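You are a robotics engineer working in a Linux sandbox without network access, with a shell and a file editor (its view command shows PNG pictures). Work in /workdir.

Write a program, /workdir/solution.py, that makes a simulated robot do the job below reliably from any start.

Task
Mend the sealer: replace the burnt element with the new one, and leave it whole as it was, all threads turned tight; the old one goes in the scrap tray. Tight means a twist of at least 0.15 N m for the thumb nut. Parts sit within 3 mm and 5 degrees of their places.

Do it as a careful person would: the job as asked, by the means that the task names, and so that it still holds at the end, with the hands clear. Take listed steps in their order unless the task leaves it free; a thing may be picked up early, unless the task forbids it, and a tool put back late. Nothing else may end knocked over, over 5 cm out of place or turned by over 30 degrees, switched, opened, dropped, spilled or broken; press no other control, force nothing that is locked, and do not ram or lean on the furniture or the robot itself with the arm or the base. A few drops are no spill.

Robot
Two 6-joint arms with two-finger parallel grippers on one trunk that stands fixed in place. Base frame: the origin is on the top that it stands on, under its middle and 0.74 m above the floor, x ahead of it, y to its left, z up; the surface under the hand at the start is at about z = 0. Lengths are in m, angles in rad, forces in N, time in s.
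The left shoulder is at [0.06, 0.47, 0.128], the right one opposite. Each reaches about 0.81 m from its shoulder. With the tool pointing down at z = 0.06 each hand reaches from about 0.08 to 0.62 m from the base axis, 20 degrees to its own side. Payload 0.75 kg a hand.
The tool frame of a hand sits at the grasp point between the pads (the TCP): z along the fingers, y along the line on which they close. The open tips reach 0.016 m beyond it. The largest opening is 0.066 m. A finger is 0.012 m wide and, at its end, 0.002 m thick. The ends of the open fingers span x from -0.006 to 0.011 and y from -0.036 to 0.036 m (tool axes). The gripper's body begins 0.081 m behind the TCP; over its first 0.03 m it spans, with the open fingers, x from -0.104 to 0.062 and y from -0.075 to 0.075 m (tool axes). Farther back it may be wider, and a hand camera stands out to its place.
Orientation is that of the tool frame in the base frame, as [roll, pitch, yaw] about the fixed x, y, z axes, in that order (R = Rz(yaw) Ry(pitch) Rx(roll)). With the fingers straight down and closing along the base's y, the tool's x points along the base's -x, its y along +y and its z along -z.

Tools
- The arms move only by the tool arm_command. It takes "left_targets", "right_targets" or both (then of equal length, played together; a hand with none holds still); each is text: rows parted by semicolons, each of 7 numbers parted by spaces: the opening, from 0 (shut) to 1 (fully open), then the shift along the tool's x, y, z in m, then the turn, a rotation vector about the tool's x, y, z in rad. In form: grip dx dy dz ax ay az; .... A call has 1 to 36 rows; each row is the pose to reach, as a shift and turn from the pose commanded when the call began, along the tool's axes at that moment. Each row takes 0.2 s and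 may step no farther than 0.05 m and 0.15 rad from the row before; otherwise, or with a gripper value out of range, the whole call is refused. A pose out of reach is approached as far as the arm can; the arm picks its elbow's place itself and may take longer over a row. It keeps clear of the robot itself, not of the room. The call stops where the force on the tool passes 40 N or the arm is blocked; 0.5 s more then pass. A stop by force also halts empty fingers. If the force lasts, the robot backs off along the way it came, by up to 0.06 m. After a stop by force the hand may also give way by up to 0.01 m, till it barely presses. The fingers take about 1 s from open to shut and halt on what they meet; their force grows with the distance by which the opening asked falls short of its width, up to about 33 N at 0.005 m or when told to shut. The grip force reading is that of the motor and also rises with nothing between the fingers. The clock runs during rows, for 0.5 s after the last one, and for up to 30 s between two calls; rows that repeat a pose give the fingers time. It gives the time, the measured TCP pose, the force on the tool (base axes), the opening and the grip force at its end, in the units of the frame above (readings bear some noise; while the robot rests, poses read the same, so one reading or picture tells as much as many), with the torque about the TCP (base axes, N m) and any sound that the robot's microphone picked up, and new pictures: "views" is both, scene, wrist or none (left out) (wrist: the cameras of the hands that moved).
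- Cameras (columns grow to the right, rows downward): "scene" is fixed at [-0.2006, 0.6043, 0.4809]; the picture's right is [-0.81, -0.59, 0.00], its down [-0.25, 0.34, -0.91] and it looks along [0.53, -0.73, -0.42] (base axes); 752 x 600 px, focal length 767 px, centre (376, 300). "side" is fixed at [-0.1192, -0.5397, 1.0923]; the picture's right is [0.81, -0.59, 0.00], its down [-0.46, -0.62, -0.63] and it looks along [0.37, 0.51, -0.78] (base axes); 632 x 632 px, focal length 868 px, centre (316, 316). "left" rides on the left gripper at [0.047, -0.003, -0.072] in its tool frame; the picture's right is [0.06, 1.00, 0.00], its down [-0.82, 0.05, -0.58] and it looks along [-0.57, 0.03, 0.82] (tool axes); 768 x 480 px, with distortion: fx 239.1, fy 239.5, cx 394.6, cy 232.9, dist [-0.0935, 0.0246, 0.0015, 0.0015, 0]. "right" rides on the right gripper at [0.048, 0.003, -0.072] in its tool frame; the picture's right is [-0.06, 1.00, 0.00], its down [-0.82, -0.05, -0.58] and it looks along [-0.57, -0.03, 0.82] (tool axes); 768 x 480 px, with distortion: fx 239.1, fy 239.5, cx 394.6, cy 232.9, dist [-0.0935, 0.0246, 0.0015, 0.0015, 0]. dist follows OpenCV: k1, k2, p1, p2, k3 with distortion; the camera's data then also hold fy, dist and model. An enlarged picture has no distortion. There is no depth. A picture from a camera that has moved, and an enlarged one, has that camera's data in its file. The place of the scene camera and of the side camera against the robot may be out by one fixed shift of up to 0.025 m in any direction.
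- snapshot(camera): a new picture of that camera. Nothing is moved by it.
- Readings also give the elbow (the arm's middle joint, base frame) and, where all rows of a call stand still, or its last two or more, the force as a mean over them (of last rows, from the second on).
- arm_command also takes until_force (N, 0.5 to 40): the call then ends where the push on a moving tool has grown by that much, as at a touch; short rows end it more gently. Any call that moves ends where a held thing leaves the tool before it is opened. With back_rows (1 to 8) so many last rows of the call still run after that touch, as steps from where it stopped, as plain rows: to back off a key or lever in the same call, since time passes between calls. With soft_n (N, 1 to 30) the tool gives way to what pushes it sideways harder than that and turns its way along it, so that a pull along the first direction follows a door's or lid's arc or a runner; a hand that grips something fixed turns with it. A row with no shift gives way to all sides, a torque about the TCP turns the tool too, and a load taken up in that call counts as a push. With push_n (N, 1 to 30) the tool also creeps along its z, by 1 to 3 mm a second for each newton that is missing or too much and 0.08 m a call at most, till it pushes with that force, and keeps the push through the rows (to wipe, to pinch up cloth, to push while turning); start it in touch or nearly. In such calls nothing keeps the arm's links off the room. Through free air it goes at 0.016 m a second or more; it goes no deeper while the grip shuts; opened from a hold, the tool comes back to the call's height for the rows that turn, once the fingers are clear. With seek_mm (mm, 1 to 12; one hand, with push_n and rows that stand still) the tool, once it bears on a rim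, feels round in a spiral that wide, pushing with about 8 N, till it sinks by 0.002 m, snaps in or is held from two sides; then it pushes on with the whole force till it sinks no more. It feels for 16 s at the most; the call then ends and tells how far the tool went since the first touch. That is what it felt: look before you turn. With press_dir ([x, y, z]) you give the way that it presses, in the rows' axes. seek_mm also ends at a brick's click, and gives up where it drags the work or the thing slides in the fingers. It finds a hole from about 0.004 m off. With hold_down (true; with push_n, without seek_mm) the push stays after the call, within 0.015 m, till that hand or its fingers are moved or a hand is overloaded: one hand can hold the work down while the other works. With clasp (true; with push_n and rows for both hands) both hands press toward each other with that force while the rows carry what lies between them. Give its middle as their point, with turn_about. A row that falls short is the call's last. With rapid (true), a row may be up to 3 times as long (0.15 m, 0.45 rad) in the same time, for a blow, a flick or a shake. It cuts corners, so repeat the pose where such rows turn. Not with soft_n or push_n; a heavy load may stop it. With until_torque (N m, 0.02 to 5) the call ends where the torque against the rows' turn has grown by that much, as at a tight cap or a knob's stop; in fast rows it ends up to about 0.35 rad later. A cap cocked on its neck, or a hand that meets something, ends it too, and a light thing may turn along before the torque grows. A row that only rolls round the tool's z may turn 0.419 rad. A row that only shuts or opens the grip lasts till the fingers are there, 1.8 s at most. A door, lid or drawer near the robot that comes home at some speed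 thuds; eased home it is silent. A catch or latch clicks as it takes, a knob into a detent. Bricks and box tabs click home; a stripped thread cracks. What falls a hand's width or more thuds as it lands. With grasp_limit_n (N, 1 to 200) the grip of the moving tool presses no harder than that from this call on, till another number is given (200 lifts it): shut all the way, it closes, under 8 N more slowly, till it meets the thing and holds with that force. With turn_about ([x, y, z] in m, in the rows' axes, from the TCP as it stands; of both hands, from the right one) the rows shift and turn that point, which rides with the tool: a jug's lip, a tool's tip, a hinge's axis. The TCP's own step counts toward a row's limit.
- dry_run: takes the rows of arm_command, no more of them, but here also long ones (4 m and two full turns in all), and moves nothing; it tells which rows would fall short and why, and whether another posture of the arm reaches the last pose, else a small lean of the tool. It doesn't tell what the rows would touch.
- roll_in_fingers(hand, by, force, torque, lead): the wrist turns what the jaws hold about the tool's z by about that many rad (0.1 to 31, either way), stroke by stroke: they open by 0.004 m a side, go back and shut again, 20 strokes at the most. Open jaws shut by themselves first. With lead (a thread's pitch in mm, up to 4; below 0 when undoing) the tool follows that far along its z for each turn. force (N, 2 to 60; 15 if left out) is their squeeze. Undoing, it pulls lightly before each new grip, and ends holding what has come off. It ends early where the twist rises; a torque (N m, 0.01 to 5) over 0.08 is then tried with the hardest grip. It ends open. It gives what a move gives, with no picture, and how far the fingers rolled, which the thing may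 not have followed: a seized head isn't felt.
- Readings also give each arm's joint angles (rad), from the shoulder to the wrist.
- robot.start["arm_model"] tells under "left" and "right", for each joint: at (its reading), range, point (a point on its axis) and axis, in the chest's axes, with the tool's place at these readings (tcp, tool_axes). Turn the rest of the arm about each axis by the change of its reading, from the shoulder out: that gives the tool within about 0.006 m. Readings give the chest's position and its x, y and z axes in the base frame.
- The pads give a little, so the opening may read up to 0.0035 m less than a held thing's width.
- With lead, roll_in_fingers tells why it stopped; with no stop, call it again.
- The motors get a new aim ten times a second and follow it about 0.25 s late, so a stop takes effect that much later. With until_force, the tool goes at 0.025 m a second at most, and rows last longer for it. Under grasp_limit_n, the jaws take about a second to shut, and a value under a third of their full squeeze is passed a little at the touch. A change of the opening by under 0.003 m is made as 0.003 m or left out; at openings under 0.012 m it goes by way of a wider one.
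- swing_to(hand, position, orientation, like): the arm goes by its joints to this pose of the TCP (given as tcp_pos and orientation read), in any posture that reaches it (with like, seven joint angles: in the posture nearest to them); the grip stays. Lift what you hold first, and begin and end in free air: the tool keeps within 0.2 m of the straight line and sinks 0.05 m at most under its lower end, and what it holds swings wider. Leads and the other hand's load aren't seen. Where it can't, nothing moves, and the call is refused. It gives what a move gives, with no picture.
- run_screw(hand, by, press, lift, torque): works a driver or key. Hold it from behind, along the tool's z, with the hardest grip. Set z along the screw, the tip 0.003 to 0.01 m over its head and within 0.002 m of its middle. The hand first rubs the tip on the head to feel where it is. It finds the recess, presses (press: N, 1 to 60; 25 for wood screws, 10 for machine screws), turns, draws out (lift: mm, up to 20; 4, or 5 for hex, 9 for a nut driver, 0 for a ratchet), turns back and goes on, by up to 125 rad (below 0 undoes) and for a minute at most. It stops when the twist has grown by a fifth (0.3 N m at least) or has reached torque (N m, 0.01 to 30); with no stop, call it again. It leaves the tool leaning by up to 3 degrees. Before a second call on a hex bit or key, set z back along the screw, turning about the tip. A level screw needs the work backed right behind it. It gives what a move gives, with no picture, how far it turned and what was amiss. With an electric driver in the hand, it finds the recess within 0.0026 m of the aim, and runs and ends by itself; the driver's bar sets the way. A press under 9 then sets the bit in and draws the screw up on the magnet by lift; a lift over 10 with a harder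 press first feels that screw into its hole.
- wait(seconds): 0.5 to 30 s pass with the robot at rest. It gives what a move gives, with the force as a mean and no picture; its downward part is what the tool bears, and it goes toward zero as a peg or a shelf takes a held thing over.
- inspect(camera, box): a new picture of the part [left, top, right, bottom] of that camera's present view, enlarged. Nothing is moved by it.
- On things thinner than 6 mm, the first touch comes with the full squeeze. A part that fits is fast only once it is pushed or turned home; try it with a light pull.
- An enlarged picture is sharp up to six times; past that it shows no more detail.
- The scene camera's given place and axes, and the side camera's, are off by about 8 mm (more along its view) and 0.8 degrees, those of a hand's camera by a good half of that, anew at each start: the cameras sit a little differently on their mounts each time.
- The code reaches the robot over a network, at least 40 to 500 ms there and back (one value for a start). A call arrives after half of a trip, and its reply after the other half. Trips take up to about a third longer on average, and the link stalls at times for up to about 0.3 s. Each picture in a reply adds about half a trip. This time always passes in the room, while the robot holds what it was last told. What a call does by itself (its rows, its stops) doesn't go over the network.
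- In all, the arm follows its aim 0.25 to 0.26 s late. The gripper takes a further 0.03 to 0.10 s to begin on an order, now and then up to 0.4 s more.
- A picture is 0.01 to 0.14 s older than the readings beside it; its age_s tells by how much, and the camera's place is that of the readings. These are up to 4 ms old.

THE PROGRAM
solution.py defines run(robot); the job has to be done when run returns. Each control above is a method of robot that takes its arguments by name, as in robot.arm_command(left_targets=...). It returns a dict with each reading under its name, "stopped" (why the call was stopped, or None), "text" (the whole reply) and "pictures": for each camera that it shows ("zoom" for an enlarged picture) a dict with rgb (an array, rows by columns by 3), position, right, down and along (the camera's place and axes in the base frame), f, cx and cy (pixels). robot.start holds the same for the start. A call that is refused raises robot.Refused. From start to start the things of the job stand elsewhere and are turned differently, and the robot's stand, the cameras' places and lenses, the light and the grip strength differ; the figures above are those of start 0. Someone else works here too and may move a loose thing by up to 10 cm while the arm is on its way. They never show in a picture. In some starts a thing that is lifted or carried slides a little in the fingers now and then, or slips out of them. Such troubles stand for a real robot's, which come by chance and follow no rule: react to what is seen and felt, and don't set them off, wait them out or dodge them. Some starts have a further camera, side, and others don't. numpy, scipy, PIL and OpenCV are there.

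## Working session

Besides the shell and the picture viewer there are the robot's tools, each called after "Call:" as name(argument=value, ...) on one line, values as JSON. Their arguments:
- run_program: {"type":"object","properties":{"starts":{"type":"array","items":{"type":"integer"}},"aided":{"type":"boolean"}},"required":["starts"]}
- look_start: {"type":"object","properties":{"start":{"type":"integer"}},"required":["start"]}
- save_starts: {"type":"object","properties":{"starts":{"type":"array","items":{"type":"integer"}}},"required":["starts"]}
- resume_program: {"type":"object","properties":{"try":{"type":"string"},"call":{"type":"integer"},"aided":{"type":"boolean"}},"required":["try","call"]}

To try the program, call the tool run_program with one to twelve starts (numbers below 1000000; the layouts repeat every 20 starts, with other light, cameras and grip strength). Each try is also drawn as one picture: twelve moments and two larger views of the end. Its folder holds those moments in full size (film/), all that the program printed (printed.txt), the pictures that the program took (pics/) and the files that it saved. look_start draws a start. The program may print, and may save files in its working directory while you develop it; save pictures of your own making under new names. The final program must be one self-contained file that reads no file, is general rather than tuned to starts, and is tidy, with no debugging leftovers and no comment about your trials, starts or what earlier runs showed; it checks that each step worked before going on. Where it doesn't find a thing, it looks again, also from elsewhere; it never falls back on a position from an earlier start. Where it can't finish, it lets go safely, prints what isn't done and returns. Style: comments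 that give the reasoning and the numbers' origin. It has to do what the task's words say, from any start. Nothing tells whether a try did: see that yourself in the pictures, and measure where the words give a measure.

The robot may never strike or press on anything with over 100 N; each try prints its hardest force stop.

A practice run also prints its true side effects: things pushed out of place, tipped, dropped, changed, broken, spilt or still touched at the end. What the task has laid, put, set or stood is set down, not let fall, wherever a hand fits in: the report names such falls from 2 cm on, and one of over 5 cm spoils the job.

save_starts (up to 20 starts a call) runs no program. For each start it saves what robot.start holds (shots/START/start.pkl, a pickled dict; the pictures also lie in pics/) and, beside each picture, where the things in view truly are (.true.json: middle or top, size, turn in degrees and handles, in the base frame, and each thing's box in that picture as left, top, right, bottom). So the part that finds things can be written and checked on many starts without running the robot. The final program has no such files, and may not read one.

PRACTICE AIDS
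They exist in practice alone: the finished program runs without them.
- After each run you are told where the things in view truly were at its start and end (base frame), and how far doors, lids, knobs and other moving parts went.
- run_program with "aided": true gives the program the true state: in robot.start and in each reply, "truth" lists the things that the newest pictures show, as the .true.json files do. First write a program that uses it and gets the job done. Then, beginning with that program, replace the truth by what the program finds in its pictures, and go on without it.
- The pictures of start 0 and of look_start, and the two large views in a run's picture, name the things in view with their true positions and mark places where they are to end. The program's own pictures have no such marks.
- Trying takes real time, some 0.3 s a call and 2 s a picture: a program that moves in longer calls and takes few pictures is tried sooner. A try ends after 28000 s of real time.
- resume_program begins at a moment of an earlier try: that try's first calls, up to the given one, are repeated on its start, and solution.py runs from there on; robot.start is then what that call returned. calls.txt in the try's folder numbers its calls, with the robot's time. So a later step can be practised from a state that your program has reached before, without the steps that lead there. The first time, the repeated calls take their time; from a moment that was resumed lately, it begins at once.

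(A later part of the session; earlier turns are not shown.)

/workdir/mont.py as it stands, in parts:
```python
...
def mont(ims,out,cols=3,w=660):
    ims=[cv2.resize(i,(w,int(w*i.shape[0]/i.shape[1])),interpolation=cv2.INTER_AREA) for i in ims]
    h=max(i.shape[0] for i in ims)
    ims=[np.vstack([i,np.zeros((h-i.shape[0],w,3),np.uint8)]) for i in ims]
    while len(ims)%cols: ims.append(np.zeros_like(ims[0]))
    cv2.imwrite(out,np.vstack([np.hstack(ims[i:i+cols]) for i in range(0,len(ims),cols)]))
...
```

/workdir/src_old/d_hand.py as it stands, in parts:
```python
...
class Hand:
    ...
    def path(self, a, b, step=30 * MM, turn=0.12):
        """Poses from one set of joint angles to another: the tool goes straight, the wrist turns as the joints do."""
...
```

Call:
run_program(starts=[1300,1309,1311,1317,1322,1344,1366,1373,1395,1418,1427,1439])

```text
start 1300: the program ran to its end; ended at 930 s after 575 calls; force stops 0; side effects: none; picture: runs/098_start1300/film.png
truly, at the start (base frame, m): new element middle [0.432, 0.025, 0.021], turned -100.0 degrees; element cover middle [0.278, -0.015, 0.067], turned -90.0 degrees; thumb nut middle [0.263, 0.055, 0.07], turned -90.0 degrees; thumb nut middle [0.263, -0.085, 0.07], turned -90.0 degrees; burnt element middle [0.297, -0.015, 0.069], turned -90.0 degrees; scrap top [0.327, 0.225, 0.004], turned -90.0 degrees; spare sealer arm middle [0.297, -0.3, 0.25], turned to 125.0 degrees (shut 0.0, open 125.0); spare sealer middle [0.291, -0.04, 0.056], turned -90.0 degrees; scrap tray middle [0.327, 0.225, 0.013], turned -90.0 degrees; element rest middle [0.432, 0.025, 0.008], turned -100.0 degrees; leaflet middle [0.591, -0.052, 0.133], turned -91.0 degrees; bottle cap middle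 [0.237, 0.455, 0.011], turned 90.0 degrees; refill bottle middle [0.327, 0.515, 0.07], turned -168.0 degrees; refill bottle middle [0.412, 0.515, 0.07], turned -121.0 degrees
truly, at the end (base frame, m): new element middle [0.295, -0.015, 0.069], turned -90.0 degrees; element cover middle [0.278, -0.015, 0.067], turned -89.0 degrees; thumb nut middle [0.261, 0.054, 0.07], turned -81.0 degrees; thumb nut middle [0.262, -0.086, 0.07], turned -148.0 degrees; burnt element middle [0.329, 0.222, 0.009], turned 1.0 degrees; scrap top [0.327, 0.221, 0.004], turned -89.0 degrees; spare sealer arm middle [0.298, -0.3, 0.25], turned to 125.0 degrees (shut 0.0, open 125.0); spare sealer middle [0.29, -0.04, 0.056], turned -89.0 degrees; bottle cap middle [0.237, 0.455, 0.011], turned 90.0 degrees; scrap tray middle [0.327, 0.221, 0.013], turned -89.0 degrees; refill bottle middle [0.327, 0.515, 0.07], turned -168.0 degrees; bottle cap middle [0.237, 0.515, 0.011], turned 90.0 degrees; bottle cap middle [0.237, 0.575, 0.011], turned 90.0 degrees; refill bottle middle [0.412, 0.515, 0.07], turned -121.0 degrees; refill bottle middle [0.327, 0.6, 0.07], turned 98.0 degrees; element rest middle [0.432, 0.025, 0.008], turned -100.0 degrees
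truly, parts that move: spare sealer arm turns from 0 (shut) to 125 (open) degrees: 125 at the start, 125 to 125 on the way, 125 at the end
The sealer is mended.

start 1309: the program ran to its end; ended at 1014 s after 549 calls; force stops 0; side effects: none; picture: runs/098_start1309/film.png
truly, at the start (base frame, m): new element middle [0.372, -0.149, 0.021], turned -84.0 degrees; element cover middle [0.228, -0.065, 0.067], turned -90.0 degrees; thumb nut middle [0.213, 0.005, 0.07], turned -90.0 degrees; thumb nut middle [0.213, -0.135, 0.07], turned -90.0 degrees; burnt element middle [0.247, -0.065, 0.069], turned -90.0 degrees; scrap top [0.277, 0.175, 0.004], turned -90.0 degrees; spare sealer arm middle [0.247, -0.35, 0.25], turned to 125.0 degrees (shut 0.0, open 125.0); spare sealer middle [0.241, -0.09, 0.056], turned -90.0 degrees; element rest middle [0.372, -0.149, 0.008], turned -84.0 degrees; scrap tray middle [0.277, 0.175, 0.013], turned -90.0 degrees; leaflet middle [0.531, -0.06, 0.133], turned -94.0 degrees; refill bottle middle [0.362, 0.465, 0.07], turned -121.0 degrees; refill bottle middle [0.277, 0.465, 0.07], turned -168.0 degrees
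truly, at the end (base frame, m): new element middle [0.246, -0.065, 0.069], turned -90.0 degrees; element cover middle [0.228, -0.064, 0.067], turned -89.0 degrees; thumb nut middle [0.211, 0.004, 0.07], turned -51.0 degrees; thumb nut middle [0.212, -0.136, 0.07], turned -116.0 degrees; burnt element middle [0.278, 0.169, 0.009], turned 0.0 degrees; scrap top [0.277, 0.167, 0.004], turned -90.0 degrees; spare sealer arm middle [0.248, -0.35, 0.25], turned to 125.0 degrees (shut 0.0, open 125.0); spare sealer middle [0.24, -0.09, 0.056], turned -89.0 degrees; bottle cap middle [0.187, 0.405, 0.011], turned 90.0 degrees; scrap tray middle [0.277, 0.167, 0.013], turned -90.0 degrees; refill bottle middle [0.277, 0.465, 0.07], turned -168.0 degrees; bottle cap middle [0.187, 0.465, 0.011], turned 90.0 degrees; element rest middle [0.372, -0.149, 0.008], turned -84.0 degrees; bottle cap middle [0.187, 0.525, 0.011], turned 90.0 degrees; refill bottle middle [0.362, 0.465, 0.07], turned -121.0 degrees; refill bottle middle [0.277, 0.55, 0.07], turned 98.0 degrees
truly, parts that move: spare sealer arm turns from 0 (shut) to 125 (open) degrees: 125 at the start, 125 to 125 on the way, 125 at the end
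Could not put the cover back: the cover is not where it was.
The sealer is mended.

start 1311: the program ran to its end; ended at 982 s after 628 calls; force stops 0; side effects: none; picture: runs/098_start1311/film.png
truly, at the start (base frame, m): new element middle [0.384, 0.044, 0.021], turned -94.0 degrees; element cover middle [0.278, -0.015, 0.067], turned -90.0 degrees; thumb nut middle [0.263, 0.055, 0.07], turned -90.0 degrees; thumb nut middle [0.263, -0.085, 0.07], turned -90.0 degrees; burnt element middle [0.297, -0.015, 0.069], turned -90.0 degrees; scrap top [0.327, 0.225, 0.004], turned -90.0 degrees; spare sealer arm middle [0.297, -0.3, 0.25], turned to 125.0 degrees (shut 0.0, open 125.0); spare sealer middle [0.291, -0.04, 0.056], turned -90.0 degrees; scrap tray middle [0.327, 0.225, 0.013], turned -90.0 degrees; element rest middle [0.384, 0.044, 0.008], turned -94.0 degrees; leaflet middle [0.629, -0.072, 0.133], turned -86.0 degrees; bottle cap middle [0.237, 0.455, 0.011], turned 90.0 degrees; refill bottle middle [0.327, 0.515, 0.07], turned -168.0 degrees; refill bottle middle [0.412, 0.515, 0.07], turned -121.0 degrees; bottle cap middle [0.237, 0.515, 0.011], turned 90.0 degrees; refill bottle middle [0.327, 0.6, 0.07], turned 98.0 degrees
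truly, at the end (base frame, m): new element middle [0.294, -0.015, 0.069], turned -89.0 degrees; element cover middle [0.277, -0.015, 0.067], turned -89.0 degrees; thumb nut middle [0.259, 0.054, 0.07], turned 3.0 degrees; thumb nut middle [0.261, -0.086, 0.07], turned -141.0 degrees; burnt element middle [0.325, 0.219, 0.009], turned 0.0 degrees; scrap top [0.327, 0.218, 0.004], turned -89.0 degrees; spare sealer arm middle [0.299, -0.3, 0.25], turned to 125.0 degrees (shut 0.0, open 125.0); spare sealer middle [0.289, -0.04, 0.056], turned -89.0 degrees; bottle cap middle [0.237, 0.455, 0.011], turned 90.0 degrees; scrap tray middle [0.327, 0.218, 0.013], turned -89.0 degrees; bottle cap middle [0.237, 0.515, 0.011], turned 90.0 degrees; refill bottle middle [0.327, 0.515, 0.07], turned -168.0 degrees; bottle cap middle [0.237, 0.575, 0.011], turned 90.0 degrees; refill bottle middle [0.412, 0.515, 0.07], turned -121.0 degrees; refill bottle middle [0.327, 0.6, 0.07], turned 98.0 degrees; element rest middle [0.384, 0.044, 0.008], turned -94.0 degrees
truly, parts that move: spare sealer arm turns from 0 (shut) to 125 (open) degrees: 125 at the start, 125 to 125 on the way, 125 at the end
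The sealer is mended.

start 1317: the program ran to its end; ended at 1471 s after 767 calls; force stops 1, the hardest at 50 N; side effects: none; picture: runs/098_start1317/film.png
truly, at the start (base frame, m): new element middle [0.336, -0.011, 0.021], turned -86.0 degrees; element cover middle [0.228, -0.065, 0.067], turned -90.0 degrees; thumb nut middle [0.213, 0.005, 0.07], turned -90.0 degrees; thumb nut middle [0.213, -0.135, 0.07], turned -90.0 degrees; burnt element middle [0.247, -0.065, 0.069], turned -90.0 degrees; scrap top [0.277, 0.175, 0.004], turned -90.0 degrees; spare sealer arm middle [0.247, -0.35, 0.25], turned to 125.0 degrees (shut 0.0, open 125.0); spare sealer middle [0.241, -0.09, 0.056], turned -90.0 degrees; leaflet middle [0.528, -0.137, 0.133], turned -85.0 degrees; element rest middle [0.336, -0.011, 0.008], turned -86.0 degrees; scrap tray middle [0.277, 0.175, 0.013], turned -90.0 degrees; refill bottle middle [0.362, 0.465, 0.07], turned -121.0 degrees; refill bottle middle [0.277, 0.465, 0.07], turned -168.0 degrees; bottle cap middle [0.187, 0.405, 0.011], turned 90.0 degrees
truly, at the end (base frame, m): new element middle [0.247, -0.065, 0.069], turned -90.0 degrees; element cover middle [0.228, -0.065, 0.067], turned -90.0 degrees; thumb nut middle [0.212, 0.005, 0.07], turned 143.0 degrees; thumb nut middle [0.213, -0.135, 0.07], turned -150.0 degrees; burnt element middle [0.278, 0.171, 0.009], turned 1.0 degrees; scrap top [0.277, 0.171, 0.004], turned -89.0 degrees; spare sealer arm middle [0.247, -0.35, 0.25], turned to 125.0 degrees (shut 0.0, open 125.0); spare sealer middle [0.24, -0.09, 0.056], turned -90.0 degrees; bottle cap middle [0.187, 0.405, 0.011], turned 90.0 degrees; scrap tray middle [0.277,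 0.171, 0.013], turned -89.0 degrees; refill bottle middle [0.277, 0.465, 0.07], turned -168.0 degrees; bottle cap middle [0.187, 0.465, 0.011], turned 90.0 degrees; bottle cap middle [0.187, 0.525, 0.011], turned 90.0 degrees; refill bottle middle [0.362, 0.465, 0.07], turned -121.0 degrees; refill bottle middle [0.277, 0.55, 0.07], turned 98.0 degrees; element rest middle [0.337, -0.011, 0.008], turned -87.0 degrees
truly, parts that move: spare sealer arm turns from 0 (shut) to 125 (open) degrees: 125 at the start, 125 to 125 on the way, 125 at the end
Could not take off the thumb nut at the front: the right hand was stopped in row 13 (right hand): the held thing left the tool; the commanded pose is now the measured one.
Could not take off the thumb nut at the front: the right hand was stopped in row 4 (right hand): the force on the tool passed its limit at 50 N (the readings are from after the stop); the commanded pose is now the measured one.
The sealer is mended.

start 1322: the program ran to its end; ended at 871 s after 548 calls; force stops 0; side effects: none; picture: runs/098_start1322/film.png
truly, at the start (base frame, m): new element middle [0.41, -0.1, 0.021], turned -89.0 degrees; element cover middle [0.278, -0.065, 0.067], turned -90.0 degrees; thumb nut middle [0.263, 0.005, 0.07], turned -90.0 degrees; thumb nut middle [0.263, -0.135, 0.07], turned -90.0 degrees; burnt element middle [0.297, -0.065, 0.069], turned -90.0 degrees; scrap top [0.327, 0.175, 0.004], turned -90.0 degrees; spare sealer arm middle [0.297, -0.35, 0.25], turned to 125.0 degrees (shut 0.0, open 125.0); scrap tray middle [0.327, 0.175, 0.013], turned -90.0 degrees; spare sealer middle [0.291, -0.09, 0.056], turned -90.0 degrees; element rest middle [0.41, -0.1, 0.008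], turned -89.0 degrees; leaflet middle [0.567, -0.13, 0.133], turned -88.0 degrees; bottle cap middle [0.237, 0.405, 0.011], turned 90.0 degrees; refill bottle middle [0.327, 0.465, 0.07], turned -168.0 degrees; refill bottle middle [0.412, 0.465, 0.07], turned -121.0 degrees
truly, at the end (base frame, m): new element middle [0.294, -0.065, 0.069], turned -89.0 degrees; element cover middle [0.277, -0.065, 0.067], turned -89.0 degrees; thumb nut middle [0.259, 0.004, 0.07], turned -143.0 degrees; thumb nut middle [0.261, -0.136, 0.07], turned -145.0 degrees; burnt element middle [0.326, 0.169, 0.009], turned 0.0 degrees; scrap top [0.327, 0.167, 0.004], turned -90.0 degrees; spare sealer arm middle [0.299, -0.35, 0.25], turned to 125.0 degrees (shut 0.0, open 125.0); spare sealer middle [0.289, -0.091, 0.056], turned -89.0 degrees; bottle cap middle [0.237, 0.405, 0.011], turned 90.0 degrees; scrap tray middle [0.327, 0.167, 0.013], turned -90.0 degrees; bottle cap middle [0.237, 0.465, 0.011], turned 90.0 degrees; refill bottle middle [0.327, 0.465, 0.07], turned -168.0 degrees; element rest middle [0.41, -0.1, 0.008], turned -89.0 degrees; bottle cap middle [0.237, 0.525, 0.011], turned 90.0 degrees; refill bottle middle [0.412, 0.465, 0.07], turned -121.0 degrees; refill bottle middle [0.327, 0.55, 0.07], turned 98.0 degrees
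truly, parts that move: spare sealer arm turns from 0 (shut) to 125 (open) degrees: 125 at the start, 125 to 125 on the way, 125 at the end
The sealer is mended.

start 1344: the program ran to its end; ended at 922 s after 578 calls; force stops 0; side effects: none; picture: runs/098_start1344/film.png
truly, at the start (base frame, m): new element middle [0.418, -0.107, 0.021], turned -97.0 degrees; element cover middle [0.278, -0.065, 0.067], turned -90.0 degrees; thumb nut middle [0.263, 0.005, 0.07], turned -90.0 degrees; thumb nut middle [0.263, -0.135, 0.07], turned -90.0 degrees; burnt element middle [0.297, -0.065, 0.069], turned -90.0 degrees; scrap top [0.327, 0.175, 0.004], turned -90.0 degrees; spare sealer arm middle [0.297, -0.35, 0.25], turned to 125.0 degrees (shut 0.0, open 125.0); scrap tray middle [0.327, 0.175, 0.013], turned -90.0 degrees; spare sealer middle [0.291, -0.09, 0.056], turned -90.0 degrees; element rest middle [0.418, -0.107, 0.008], turned -97.0 degrees; leaflet middle [0.573, -0.133, 0.133], turned -93.0 degrees; bottle cap middle [0.237, 0.405, 0.011], turned 90.0 degrees; refill bottle middle [0.327, 0.465, 0.07], turned -168.0 degrees; refill bottle middle [0.412, 0.465, 0.07], turned -121.0 degrees; bottle cap middle [0.237, 0.465, 0.011], turned 90.0 degrees
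truly, at the end (base frame, m): new element middle [0.296, -0.065, 0.069], turned -90.0 degrees; element cover middle [0.279, -0.064, 0.067], turned -90.0 degrees; thumb nut middle [0.262, 0.005, 0.07], turned -126.0 degrees; thumb nut middle [0.263, -0.135, 0.07], turned -147.0 degrees; burnt element middle [0.325, 0.17, 0.009], turned 0.0 degrees; scrap top [0.327, 0.169, 0.004], turned -90.0 degrees; spare sealer arm middle [0.297, -0.35, 0.25], turned to 125.0 degrees (shut 0.0, open 125.0); spare sealer middle [0.291, -0.09, 0.056], turned -90.0 degrees; bottle cap middle [0.237, 0.405, 0.011], turned 90.0 degrees; scrap tray middle [0.327, 0.169, 0.013], turned -90.0 degrees; refill bottle middle [0.327, 0.465, 0.07], turned -168.0 degrees; bottle cap middle [0.237, 0.465, 0.011], turned 90.0 degrees; bottle cap middle [0.237, 0.525, 0.011], turned 90.0 degrees; element rest middle [0.418, -0.107, 0.008], turned -97.0 degrees; refill bottle middle [0.412, 0.465, 0.07], turned -121.0 degrees; refill bottle middle [0.327, 0.55, 0.07], turned 98.0 degrees
truly, parts that move: spare sealer arm turns from 0 (shut) to 125 (open) degrees: 125 at the start, 125 to 125 on the way, 125 at the end
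Could not put the burnt element in the scrap tray: the left hand was stopped in row 15 (left hand): the held thing left the tool; the commanded pose is now the measured one.
The sealer is mended.

start 1366: the program ran to its end; ended at 983 s after 576 calls; force stops 0; side effects: none; picture: runs/098_start1366/film.png
truly, at the start (base frame, m): new element middle [0.412, -0.147, 0.021], turned -112.0 degrees; element cover middle [0.278, -0.065, 0.067], turned -90.0 degrees; thumb nut middle [0.263, 0.005, 0.07], turned -90.0 degrees; thumb nut middle [0.263, -0.135, 0.07], turned -90.0 degrees; burnt element middle [0.297, -0.065, 0.069], turned -90.0 degrees; scrap top [0.327, 0.175, 0.004], turned -90.0 degrees; spare sealer arm middle [0.297, -0.35, 0.25], turned to 125.0 degrees (shut 0.0, open 125.0); scrap tray middle [0.327, 0.175, 0.013], turned -90.0 degrees; spare sealer middle [0.291, -0.09, 0.056], turned -90.0 degrees; element rest middle [0.412, -0.147, 0.008], turned -112.0 degrees; leaflet middle [0.642, -0.185, 0.133], turned -87.0 degrees; bottle cap middle [0.237, 0.405, 0.011], turned 90.0 degrees; refill bottle middle [0.327, 0.465, 0.07], turned -168.0 degrees; refill bottle middle [0.412, 0.465, 0.07], turned -121.0 degrees
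truly, at the end (base frame, m): new element middle [0.296, -0.066, 0.069], turned -90.0 degrees; element cover middle [0.278, -0.064, 0.067], turned -90.0 degrees; thumb nut middle [0.261, 0.005, 0.07], turned -62.0 degrees; thumb nut middle [0.262, -0.135, 0.07], turned -152.0 degrees; burnt element middle [0.33, 0.175, 0.009], turned -1.0 degrees; scrap top [0.327, 0.175, 0.004], turned -90.0 degrees; spare sealer arm middle [0.298, -0.35, 0.25], turned to 125.0 degrees (shut 0.0, open 125.0); spare sealer middle [0.29, -0.09, 0.056], turned -90.0 degrees; bottle cap middle [0.237, 0.405, 0.011], turned 90.0 degrees; scrap tray middle [0.327, 0.175, 0.013], turned -90.0 degrees; bottle cap middle [0.237, 0.465, 0.011], turned 90.0 degrees; refill bottle middle [0.327, 0.465, 0.07], turned -168.0 degrees; element rest middle [0.412, -0.147, 0.008], turned -112.0 degrees; bottle cap middle [0.237, 0.525, 0.011], turned 90.0 degrees; refill bottle middle [0.412, 0.465, 0.07], turned -121.0 degrees; refill bottle middle [0.327, 0.55, 0.07], turned 98.0 degrees
truly, parts that move: spare sealer arm turns from 0 (shut) to 125 (open) degrees: 125 at the start, 125 to 125 on the way, 125 at the end
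Could not screw the thumb nut at the front back on: the thumb nut at the front is not where it was.
Could not screw the thumb nut at the front back on: the right hand was stopped in row 7 (right hand): the held thing left the tool; the commanded pose is now the measured one.
The sealer is mended.

start 1373: the program ran to its end; ended at 980 s after 626 calls; force stops 0; side effects: none; picture: runs/098_start1373/film.png
truly, at the start (base frame, m): new element middle [0.426, -0.037, 0.021], turned -71.0 degrees; element cover middle [0.278, -0.065, 0.067], turned -90.0 degrees; thumb nut middle [0.263, 0.005, 0.07], turned -90.0 degrees; thumb nut middle [0.263, -0.135, 0.07], turned -90.0 degrees; burnt element middle [0.297, -0.065, 0.069], turned -90.0 degrees; scrap top [0.327, 0.175, 0.004], turned -90.0 degrees; spare sealer arm middle [0.297, -0.35, 0.25], turned to 125.0 degrees (shut 0.0, open 125.0); scrap tray middle [0.327, 0.175, 0.013], turned -90.0 degrees; spare sealer middle [0.291, -0.09, 0.056], turned -90.0 degrees; element rest middle [0.426, -0.037, 0.008], turned -71.0 degrees; bottle cap middle [0.237, 0.405, 0.011], turned 90.0 degrees; leaflet middle [0.623, -0.126, 0.133], turned -93.0 degrees; refill bottle middle [0.327, 0.465, 0.07], turned -168.0 degrees; refill bottle middle [0.412, 0.465, 0.07], turned -121.0 degrees; bottle cap middle [0.237, 0.465, 0.011], turned 90.0 degrees
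truly, at the end (base frame, m): new element middle [0.297, -0.066, 0.069], turned -90.0 degrees; element cover middle [0.279, -0.064, 0.067], turned -90.0 degrees; thumb nut middle [0.263, 0.005, 0.07], turned 93.0 degrees; thumb nut middle [0.263, -0.135, 0.07], turned -127.0 degrees; burnt element middle [0.328, 0.176, 0.009], turned 0.0 degrees; scrap top [0.327, 0.175, 0.004], turned -90.0 degrees; spare sealer arm middle [0.297, -0.35, 0.25], turned to 125.0 degrees (shut 0.0, open 125.0); spare sealer middle [0.291, -0.09, 0.056], turned -90.0 degrees; bottle cap middle [0.237, 0.405, 0.011], turned 90.0 degrees; scrap tray middle [0.327, 0.175, 0.013], turned -90.0 degrees; refill bottle middle [0.327, 0.465, 0.07], turned -168.0 degrees; bottle cap middle [0.237, 0.465, 0.011], turned 90.0 degrees; refill bottle middle [0.412, 0.465, 0.07], turned -121.0 degrees; bottle cap middle [0.237, 0.525, 0.011], turned 90.0 degrees; refill bottle middle [0.327, 0.55, 0.07], turned 98.0 degrees; element rest middle [0.427, -0.036, 0.008], turned -71.0 degrees
truly, parts that move: spare sealer arm turns from 0 (shut) to 125 (open) degrees: 125 at the start, 125 to 125 on the way, 125 at the end
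Could not take off the thumb nut at the front: the right hand was stopped in row 12 (right hand): the held thing left the tool; the commanded pose is now the measured one.
The sealer is mended.

start 1395: the program ran to its end; ended at 911 s after 546 calls; force stops 0; side effects: none; picture: runs/098_start1395/film.png
truly, at the start (base frame, m): new element middle [0.458, -0.044, 0.021], turned -91.0 degrees; element cover middle [0.278, -0.065, 0.067], turned -90.0 degrees; thumb nut middle [0.263, 0.005, 0.07], turned -90.0 degrees; thumb nut middle [0.263, -0.135, 0.07], turned -90.0 degrees; burnt element middle [0.297, -0.065, 0.069], turned -90.0 degrees; scrap top [0.327, 0.175, 0.004], turned -90.0 degrees; spare sealer arm middle [0.297, -0.35, 0.25], turned to 125.0 degrees (shut 0.0, open 125.0); scrap tray middle [0.327, 0.175, 0.013], turned -90.0 degrees; spare sealer middle [0.291, -0.09, 0.056], turned -90.0 degrees; element rest middle [0.458, -0.044, 0.008], turned -91.0 degrees; leaflet middle [0.623, -0.223, 0.133], turned -90.0 degrees; bottle cap middle [0.237, 0.405, 0.011], turned 90.0 degrees; refill bottle middle [0.327, 0.465, 0.07], turned -168.0 degrees; refill bottle middle [0.412, 0.465, 0.07], turned -121.0 degrees
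truly, at the end (base frame, m): new element middle [0.296, -0.066, 0.069], turned -90.0 degrees; element cover middle [0.279, -0.065, 0.067], turned -90.0 degrees; thumb nut middle [0.263, 0.005, 0.07], turned -70.0 degrees; thumb nut middle [0.263, -0.135, 0.07], turned -124.0 degrees; burnt element middle [0.329, 0.176, 0.009], turned 0.0 degrees; scrap top [0.327, 0.175, 0.004], turned -90.0 degrees; spare sealer arm middle [0.297, -0.35, 0.25], turned to 125.0 degrees (shut 0.0, open 125.0); spare sealer middle [0.291, -0.09, 0.056], turned -90.0 degrees; bottle cap middle [0.237, 0.405, 0.011], turned 90.0 degrees; scrap tray middle [0.327, 0.175, 0.013], turned -90.0 degrees; refill bottle middle [0.327, 0.465, 0.07], turned -168.0 degrees; bottle cap middle [0.237, 0.465, 0.011], turned 90.0 degrees; bottle cap middle [0.237, 0.525, 0.011], turned 90.0 degrees; refill bottle middle [0.412, 0.465, 0.07], turned -121.0 degrees; refill bottle middle [0.327, 0.55, 0.07], turned 98.0 degrees; bottle cap middle [0.237, 0.585, 0.011], turned 90.0 degrees
truly, parts that move: spare sealer arm turns from 0 (shut) to 125 (open) degrees: 125 at the start, 125 to 125 on the way, 125 at the end
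The sealer is mended.

start 1418: the program ran to its end; ended at 1192 s after 636 calls; force stops 0; side effects: none; picture: runs/098_start1418/film.png
truly, at the start (base frame, m): new element middle [0.439, -0.163, 0.021], turned -117.0 degrees; element cover middle [0.278, -0.065, 0.067], turned -90.0 degrees; thumb nut middle [0.263, 0.005, 0.07], turned -90.0 degrees; thumb nut middle [0.263, -0.135, 0.07], turned -90.0 degrees; burnt element middle [0.297, -0.065, 0.069], turned -90.0 degrees; scrap top [0.327, 0.175, 0.004], turned -90.0 degrees; spare sealer arm middle [0.297, -0.35, 0.25], turned to 125.0 degrees (shut 0.0, open 125.0); spare sealer middle [0.291, -0.09, 0.056], turned -90.0 degrees; element rest middle [0.439, -0.163, 0.008], turned -117.0 degrees; scrap tray middle [0.327, 0.175, 0.013], turned -90.0 degrees; leaflet middle [0.63, -0.029, 0.133], turned -86.0 degrees; bottle cap middle [0.237, 0.405, 0.011], turned 90.0 degrees; refill bottle middle [0.327, 0.465, 0.07], turned -168.0 degrees; refill bottle middle [0.412, 0.465, 0.07], turned -121.0 degrees; bottle cap middle [0.237, 0.465, 0.011], turned 90.0 degrees
truly, at the end (base frame, m): new element middle [0.297, -0.066, 0.069], turned -90.0 degrees; element cover middle [0.279, -0.064, 0.067], turned -90.0 degrees; thumb nut middle [0.263, 0.005, 0.07], turned -62.0 degrees; thumb nut middle [0.263, -0.135, 0.07], turned -140.0 degrees; burnt element middle [0.329, 0.181, 0.009], turned -1.0 degrees; scrap top [0.327, 0.181, 0.004], turned -92.0 degrees; spare sealer arm middle [0.297, -0.35, 0.25], turned to 125.0 degrees (shut 0.0, open 125.0); spare sealer middle [0.291, -0.09, 0.056], turned -90.0 degrees; bottle cap middle [0.237, 0.405, 0.011], turned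 90.0 degrees; scrap tray middle [0.327, 0.181, 0.013], turned -92.0 degrees; refill bottle middle [0.327, 0.465, 0.07], turned -168.0 degrees; bottle cap middle [0.237, 0.465, 0.011], turned 90.0 degrees; element rest middle [0.439, -0.163, 0.008], turned -117.0 degrees; bottle cap middle [0.237, 0.525, 0.011], turned 90.0 degrees; refill bottle middle [0.412, 0.465, 0.07], turned -121.0 degrees; refill bottle middle [0.327, 0.55, 0.07], turned 98.0 degrees
truly, parts that move: spare sealer arm turns from 0 (shut) to 125 (open) degrees: 125 at the start, 125 to 125 on the way, 125 at the end
The sealer is mended.

start 1427: the program ran to its end; ended at 932 s after 560 calls; force stops 0; side effects: none; picture: runs/098_start1427/film.png
truly, at the start (base frame, m): new element middle [0.465, -0.102, 0.021], turned -89.0 degrees; element cover middle [0.278, -0.065, 0.067], turned -90.0 degrees; thumb nut middle [0.263, 0.005, 0.07], turned -90.0 degrees; thumb nut middle [0.263, -0.135, 0.07], turned -90.0 degrees; burnt element middle [0.297, -0.065, 0.069], turned -90.0 degrees; scrap top [0.327, 0.175, 0.004], turned -90.0 degrees; spare sealer arm middle [0.297, -0.35, 0.25], turned to 125.0 degrees (shut 0.0, open 125.0); scrap tray middle [0.327, 0.175, 0.013], turned -90.0 degrees; spare sealer middle [0.291, -0.09, 0.056], turned -90.0 degrees; element rest middle [0.465, -0.102, 0.008], turned -89.0 degrees; leaflet middle [0.648, 0.002, 0.133], turned -91.0 degrees; bottle cap middle [0.237, 0.405, 0.011], turned 90.0 degrees; refill bottle middle [0.327, 0.465, 0.07], turned -168.0 degrees; refill bottle middle [0.412, 0.465, 0.07], turned -121.0 degrees; bottle cap middle [0.237, 0.465, 0.011], turned 90.0 degrees
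truly, at the end (base frame, m): new element middle [0.296, -0.066, 0.069], turned -89.0 degrees; element cover middle [0.279, -0.064, 0.067], turned -90.0 degrees; thumb nut middle [0.262, 0.005, 0.07], turned -58.0 degrees; thumb nut middle [0.263, -0.135, 0.07], turned -123.0 degrees; burnt element middle [0.329, 0.169, 0.009], turned 0.0 degrees; scrap top [0.327, 0.167, 0.004], turned -90.0 degrees; spare sealer arm middle [0.298, -0.35, 0.25], turned to 125.0 degrees (shut 0.0, open 125.0); spare sealer middle [0.291, -0.09, 0.056], turned -90.0 degrees; bottle cap middle [0.237, 0.405, 0.011], turned 90.0 degrees; scrap tray middle [0.327, 0.167, 0.013], turned -90.0 degrees; refill bottle middle [0.327, 0.465, 0.07], turned -168.0 degrees; bottle cap middle [0.237, 0.465, 0.011], turned 90.0 degrees; bottle cap middle [0.237, 0.525, 0.011], turned 90.0 degrees; refill bottle middle [0.412, 0.465, 0.07], turned -121.0 degrees; refill bottle middle [0.327, 0.55, 0.07], turned 98.0 degrees; element rest middle [0.465, -0.102, 0.008], turned -89.0 degrees
truly, parts that move: spare sealer arm turns from 0 (shut) to 125 (open) degrees: 125 at the start, 125 to 125 on the way, 125 at the end
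The sealer is mended.

start 1439: the program ran to its end; ended at 884 s after 544 calls; force stops 0; side effects: none; picture: runs/098_start1439/film.png
truly, at the start (base frame, m): new element middle [0.396, -0.136, 0.021], turned -76.0 degrees; element cover middle [0.278, -0.065, 0.067], turned -90.0 degrees; thumb nut middle [0.263, 0.005, 0.07], turned -90.0 degrees; thumb nut middle [0.263, -0.135, 0.07], turned -90.0 degrees; scrap top [0.327, 0.175, 0.004], turned -90.0 degrees; spare sealer arm middle [0.297, -0.35, 0.25], turned to 125.0 degrees (shut 0.0, open 125.0); scrap tray middle [0.327, 0.175, 0.013], turned -90.0 degrees; spare sealer middle [0.291, -0.09, 0.056], turned -90.0 degrees; element rest middle [0.396, -0.136, 0.008], turned -76.0 degrees; leaflet middle [0.589, -0.226, 0.133], turned -89.0 degrees; bottle cap middle [0.237, 0.405, 0.011], turned 90.0 degrees; refill bottle middle [0.327, 0.465, 0.07], turned -168.0 degrees; refill bottle middle [0.412, 0.465, 0.07], turned -121.0 degrees
truly, at the end (base frame, m): new element middle [0.297, -0.066, 0.069], turned -90.0 degrees; element cover middle [0.279, -0.064, 0.067], turned -90.0 degrees; thumb nut middle [0.263, 0.005, 0.07], turned -58.0 degrees; thumb nut middle [0.263, -0.135, 0.07], turned -150.0 degrees; burnt element middle [0.325, 0.169, 0.009], turned 0.0 degrees; scrap top [0.327, 0.168, 0.004], turned -89.0 degrees; spare sealer arm middle [0.297, -0.35, 0.25], turned to 125.0 degrees (shut 0.0, open 125.0); spare sealer middle [0.291, -0.09, 0.056], turned -90.0 degrees; bottle cap middle [0.237, 0.405, 0.011], turned 90.0 degrees; scrap tray middle [0.327, 0.168, 0.013], turned -89.0 degrees; refill bottle middle [0.327, 0.465, 0.07], turned -168.0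 degrees; bottle cap middle [0.237, 0.465, 0.011], turned 90.0 degrees; element rest middle [0.397, -0.136, 0.008], turned -76.0 degrees; bottle cap middle [0.237, 0.525, 0.011], turned 90.0 degrees; refill bottle middle [0.412, 0.465, 0.07], turned -121.0 degrees; refill bottle middle [0.327, 0.55, 0.07], turned 98.0 degrees
truly, parts that move: spare sealer arm turns from 0 (shut) to 125 (open) degrees: 125 at the start, 125 to 125 on the way, 125 at the end
The sealer is mended.
```

View /workdir/runs/098_start1317/film.png

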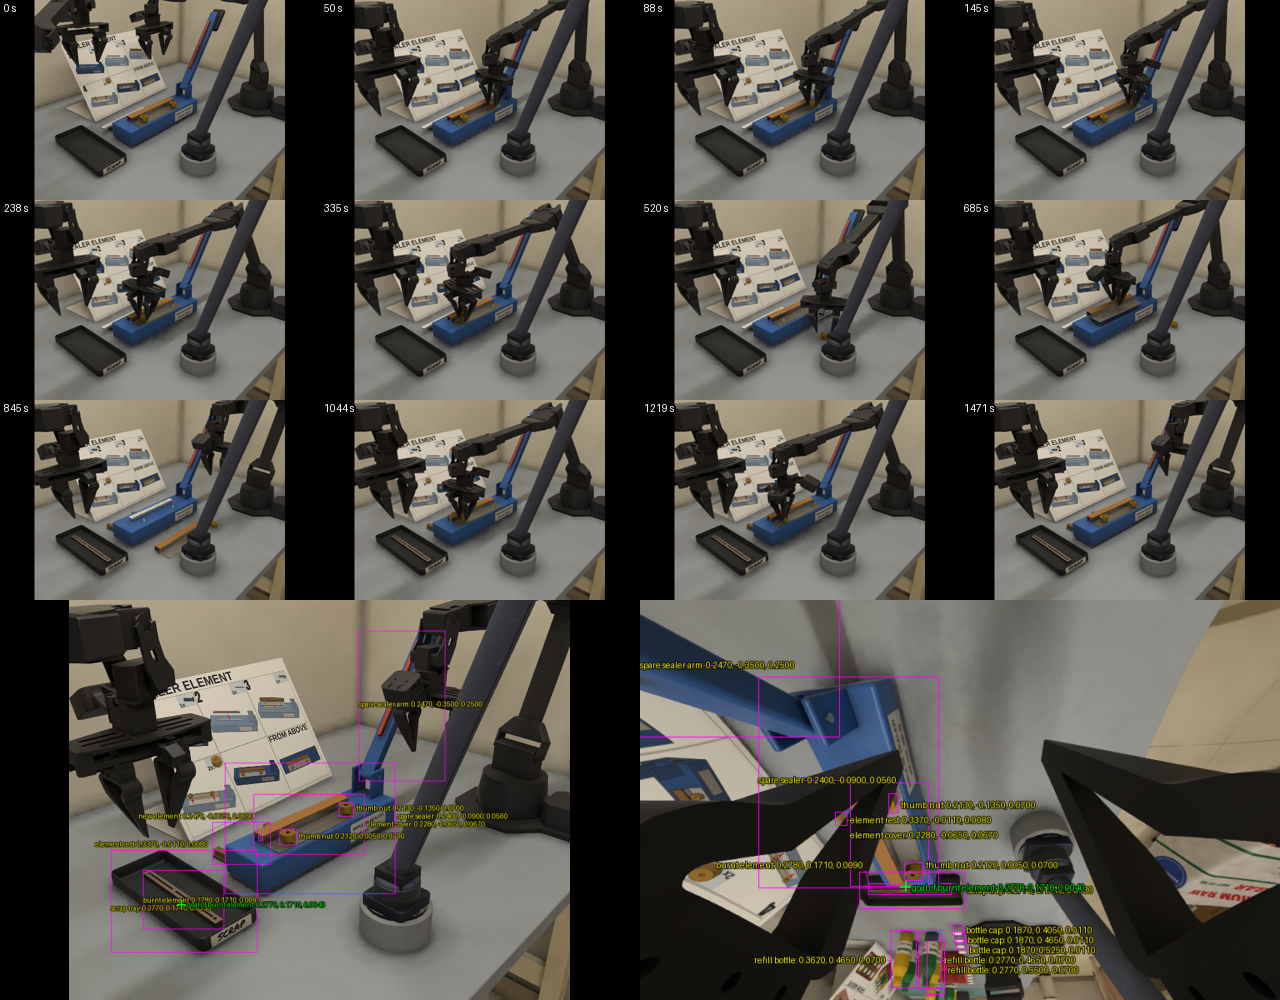

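```bash
cd /workdir; cp solution.py solution_098.py; rm -rf src_098; cp -r src src_098; cat runs/098_start1317/printed.txt; grep -n -i "stop\|wait" runs/098_start1317/calls.txt | head; cat mont.py
```

```text
Could not take off the thumb nut at the front: the right hand was stopped in row 13 (right hand): the held thing left the tool; the commanded pose is now the measured one.
Could not take off the thumb nut at the front: the right hand was stopped in row 4 (right hand): the force on the tool passed its limit at 50 N (the readings are from after the stop); the commanded pose is now the measured one.
The sealer is mended.
193:193 397.0 s wait
205:205 424.3 s wait
import sys,pickle,cv2,numpy as np,glob
def mont(ims,out,cols=3,w=660):
    ims=[cv2.resize(i,(w,int(w*i.shape[0]/i.shape[1])),interpolation=cv2.INTER_AREA) for i in ims]
    h=max(i.shape[0] for i in ims)
    ims=[np.vstack([i,np.zeros((h-i.shape[0],w,3),np.uint8)]) for i in ims]
    while len(ims)%cols: ims.append(np.zeros_like(ims[0]))
    cv2.imwrite(out,np.vstack([np.hstack(ims[i:i+cols]) for i in range(0,len(ims),cols)]))
if __name__=='__main__':
    run=sorted(glob.glob('runs/*'))[-1] if sys.argv[1]=='-' else sys.argv[1]
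    L=pickle.load(open(run+'/log.pkl','rb'))
    sel=sys.argv[3:] 
    ims=[]
    for i,(n,p,d) in enumerate(L):
        if p is None or sel and n not in sel and str(i) not in sel: continue
        im=p['rgb'][:,:,::-1].copy(); [cv2.circle(im,tuple(((x+.5)*8-4).astype(int)),10,(0,255,0) if o else (0,0,255),-1,cv2.LINE_AA,3) for P,I in d.get('dots',[]) for x,o in zip(P,I)]; cv2.putText(im,'%d %s'%(i,n),(5,25),0,0.8,(0,255,255),2); ims.append(im)
    mont(ims,'my/m.png',int(sys.argv[2]),min(768,1600//int(sys.argv[2])))
```

```bash
cd /workdir && sed -n 186,232p runs/098_start1317/calls.txt | tr '\n' ';'; ls runs/098_start1317/pics | grep png | awk -F_ '$1>=186 && $1<=235' | tr '\n' ' '; cat > pm.py <<'E'
import sys,glob,cv2,os
from mont import mont
run,a,b,cols=sys.argv[1],int(sys.argv[2]),int(sys.argv[3]),int(sys.argv[4])
ims=[]
for p in sorted(glob.glob(run+'/pics/*.png')):
    n=int(os.path.basename(p).split('_')[0])
    if a<=n<=b:
        im=cv2.imread(p); cv2.putText(im,os.path.basename(p),(5,25),0,0.8,(0,255,255),2); ims.append(im)
mont(ims,'my/m.png',cols,min(768,1600//cols))
E
python pm.py runs/098_start1317 190 214 3
```

```text
186 384.8 s snapshot;187 385.7 s inspect;188 387.7 s arm_command;189 389.2 s arm_command;190 389.7 s snapshot;191 390.6 s inspect;192 395.1 s arm_command;193 397.0 s wait;194 398.2 s arm_command;195 401.0 s arm_command;196 407.2 s arm_command;197 408.4 s swing_to;198 408.8 s snapshot;199 409.8 s snapshot;200 412.3 s arm_command;201 412.8 s snapshot;202 419.9 s arm_command;203 420.4 s snapshot;204 422.4 s arm_command;205 424.3 s wait;206 427.1 s arm_command;207 430.0 s arm_command;208 431.3 s swing_to;209 431.7 s snapshot;210 432.7 s snapshot;211 434.9 s dry_run;212 438.0 s arm_command;213 438.4 s snapshot;214 440.6 s arm_command;215 441.0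 s snapshot;216 443.3 s arm_command;217 445.2 s arm_command;218 447.1 s arm_command;219 449.8 s arm_command;220 450.2 s snapshot;221 452.5 s arm_command;222 454.4 s arm_command;223 456.4 s arm_command;224 458.2 s arm_command;225 460.2 s arm_command;226 462.1 s arm_command;227 464.8 s arm_command;228 466.3 s arm_command;229 466.7 s snapshot;230 474.1 s arm_command;231 474.5 s snapshot;232 476.9 s arm_command;191_zoom.png 206_zoom.png 224_right.png 225_zoom.png 228_right.png 229_zoom.png 
```

View /workdir/my/m.png

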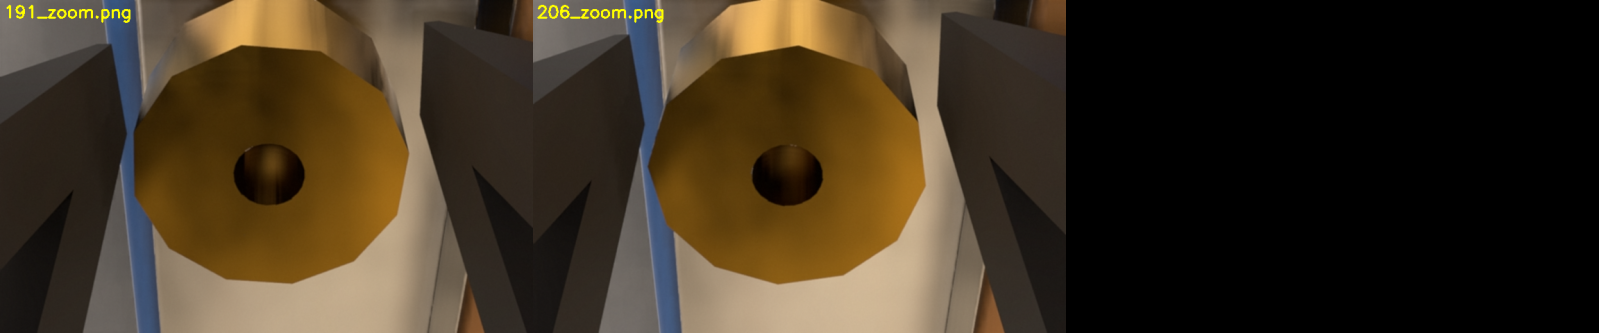

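```bash
cd /workdir && ls runs/098_start1317/pics | grep png | tr '\n' ' ' | cut -c1-2500; echo; wc -l runs/098_start1317/calls.txt; grep -c "snapshot\|inspect" runs/098_start1317/calls.txt; ls runs/098_start1317/pics | grep -c png; grep "snapshot\|inspect" runs/098_start1317/calls.txt | awk '{print NR": "$1" "$4}' | awk -F'[: ]' '$3>=186 && $3<=232' | tr '\n' ';'
```

```text
000_left.png 000_right.png 000_scene.png 000_side.png 004_zoom.png 008_zoom.png 012_right.png 013_right.png 014_right.png 017_right.png 020_right.png 022_right.png 025_right.png 033_zoom.png 042_zoom.png 052_zoom.png 063_zoom.png 073_zoom.png 085_zoom.png 099_zoom.png 114_right.png 115_zoom.png 118_right.png 119_zoom.png 122_right.png 123_zoom.png 125_right.png 126_zoom.png 133_right.png 135_right.png 137_right.png 142_right.png 148_zoom.png 155_zoom.png 163_zoom.png 171_zoom.png 181_zoom.png 191_zoom.png 206_zoom.png 224_right.png 225_zoom.png 228_right.png 229_zoom.png 237_right.png 238_right.png 240_right.png 243_right.png 249_right.png 250_right.png 253_right.png 255_right.png 261_right.png 270_right.png 273_right.png 275_right.png 283_right.png 285_right.png 288_right.png 290_right.png 295_right.png 300_right.png 303_right.png 305_right.png 313_right.png 316_right.png 318_right.png 320_right.png 326_right.png 329_right.png 331_right.png 339_right.png 342_right.png 344_right.png 347_right.png 353_right.png 354_zoom.png 356_right.png 357_zoom.png 360_right.png 361_zoom.png 367_right.png 370_right.png 372_right.png 376_right.png 383_right.png 385_right.png 387_right.png 393_right.png 396_left.png 397_left.png 399_left.png 402_left.png 405_left.png 407_left.png 412_left.png 414_left.png 416_left.png 422_left.png 426_left.png 428_left.png 435_left.png 439_left.png 441_left.png 443_left.png 447_left.png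 453_left.png 458_left.png 467_left.png 469_left.png 472_left.png 476_right.png 477_right.png 480_right.png 482_right.png 485_right.png 490_right.png 492_right.png 494_right.png 496_right.png 499_right.png 502_right.png 505_right.png 508_right.png 510_right.png 512_right.png 517_right.png 518_zoom.png 520_right.png 521_right.png 522_zoom.png 524_right.png 525_zoom.png 539_right.png 540_zoom.png 546_right.png 547_zoom.png 551_right.png 552_zoom.png 555_right.png 556_zoom.png 567_right.png 568_zoom.png 571_right.png 572_zoom.png 576_zoom.png 585_zoom.png 593_zoom.png 602_zoom.png 611_zoom.png 642_zoom.png 675_zoom.png 705_right.png 706_right.png 709_right.png 711_right.png 714_right.png 719_right.png 720_zoom.png 722_right.png 723_zoom.png 725_right.png 726_zoom.png 728_right.png 729_zoom.png 734_zoom.png 740_zoom.png 747_zoom.png 754_zoom.png 761_zoom.png 770_zoom.png 800_zoom.png 828_right.png 829_right.png 

767 runs/098_start1317/calls.txt
169
173
36: 186 snapshot;37: 187 inspect;38: 190 snapshot;39: 191 inspect;40: 198 snapshot;41: 199 snapshot;42: 201 snapshot;43: 203 snapshot;44: 209 snapshot;45: 210 snapshot;46: 213 snapshot;47: 215 snapshot;48: 220 snapshot;49: 229 snapshot;50: 231 snapshot;
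```

```bash
cd /workdir && python pm.py runs/098_start1317 228 275 3
```

```text
(no output)
```

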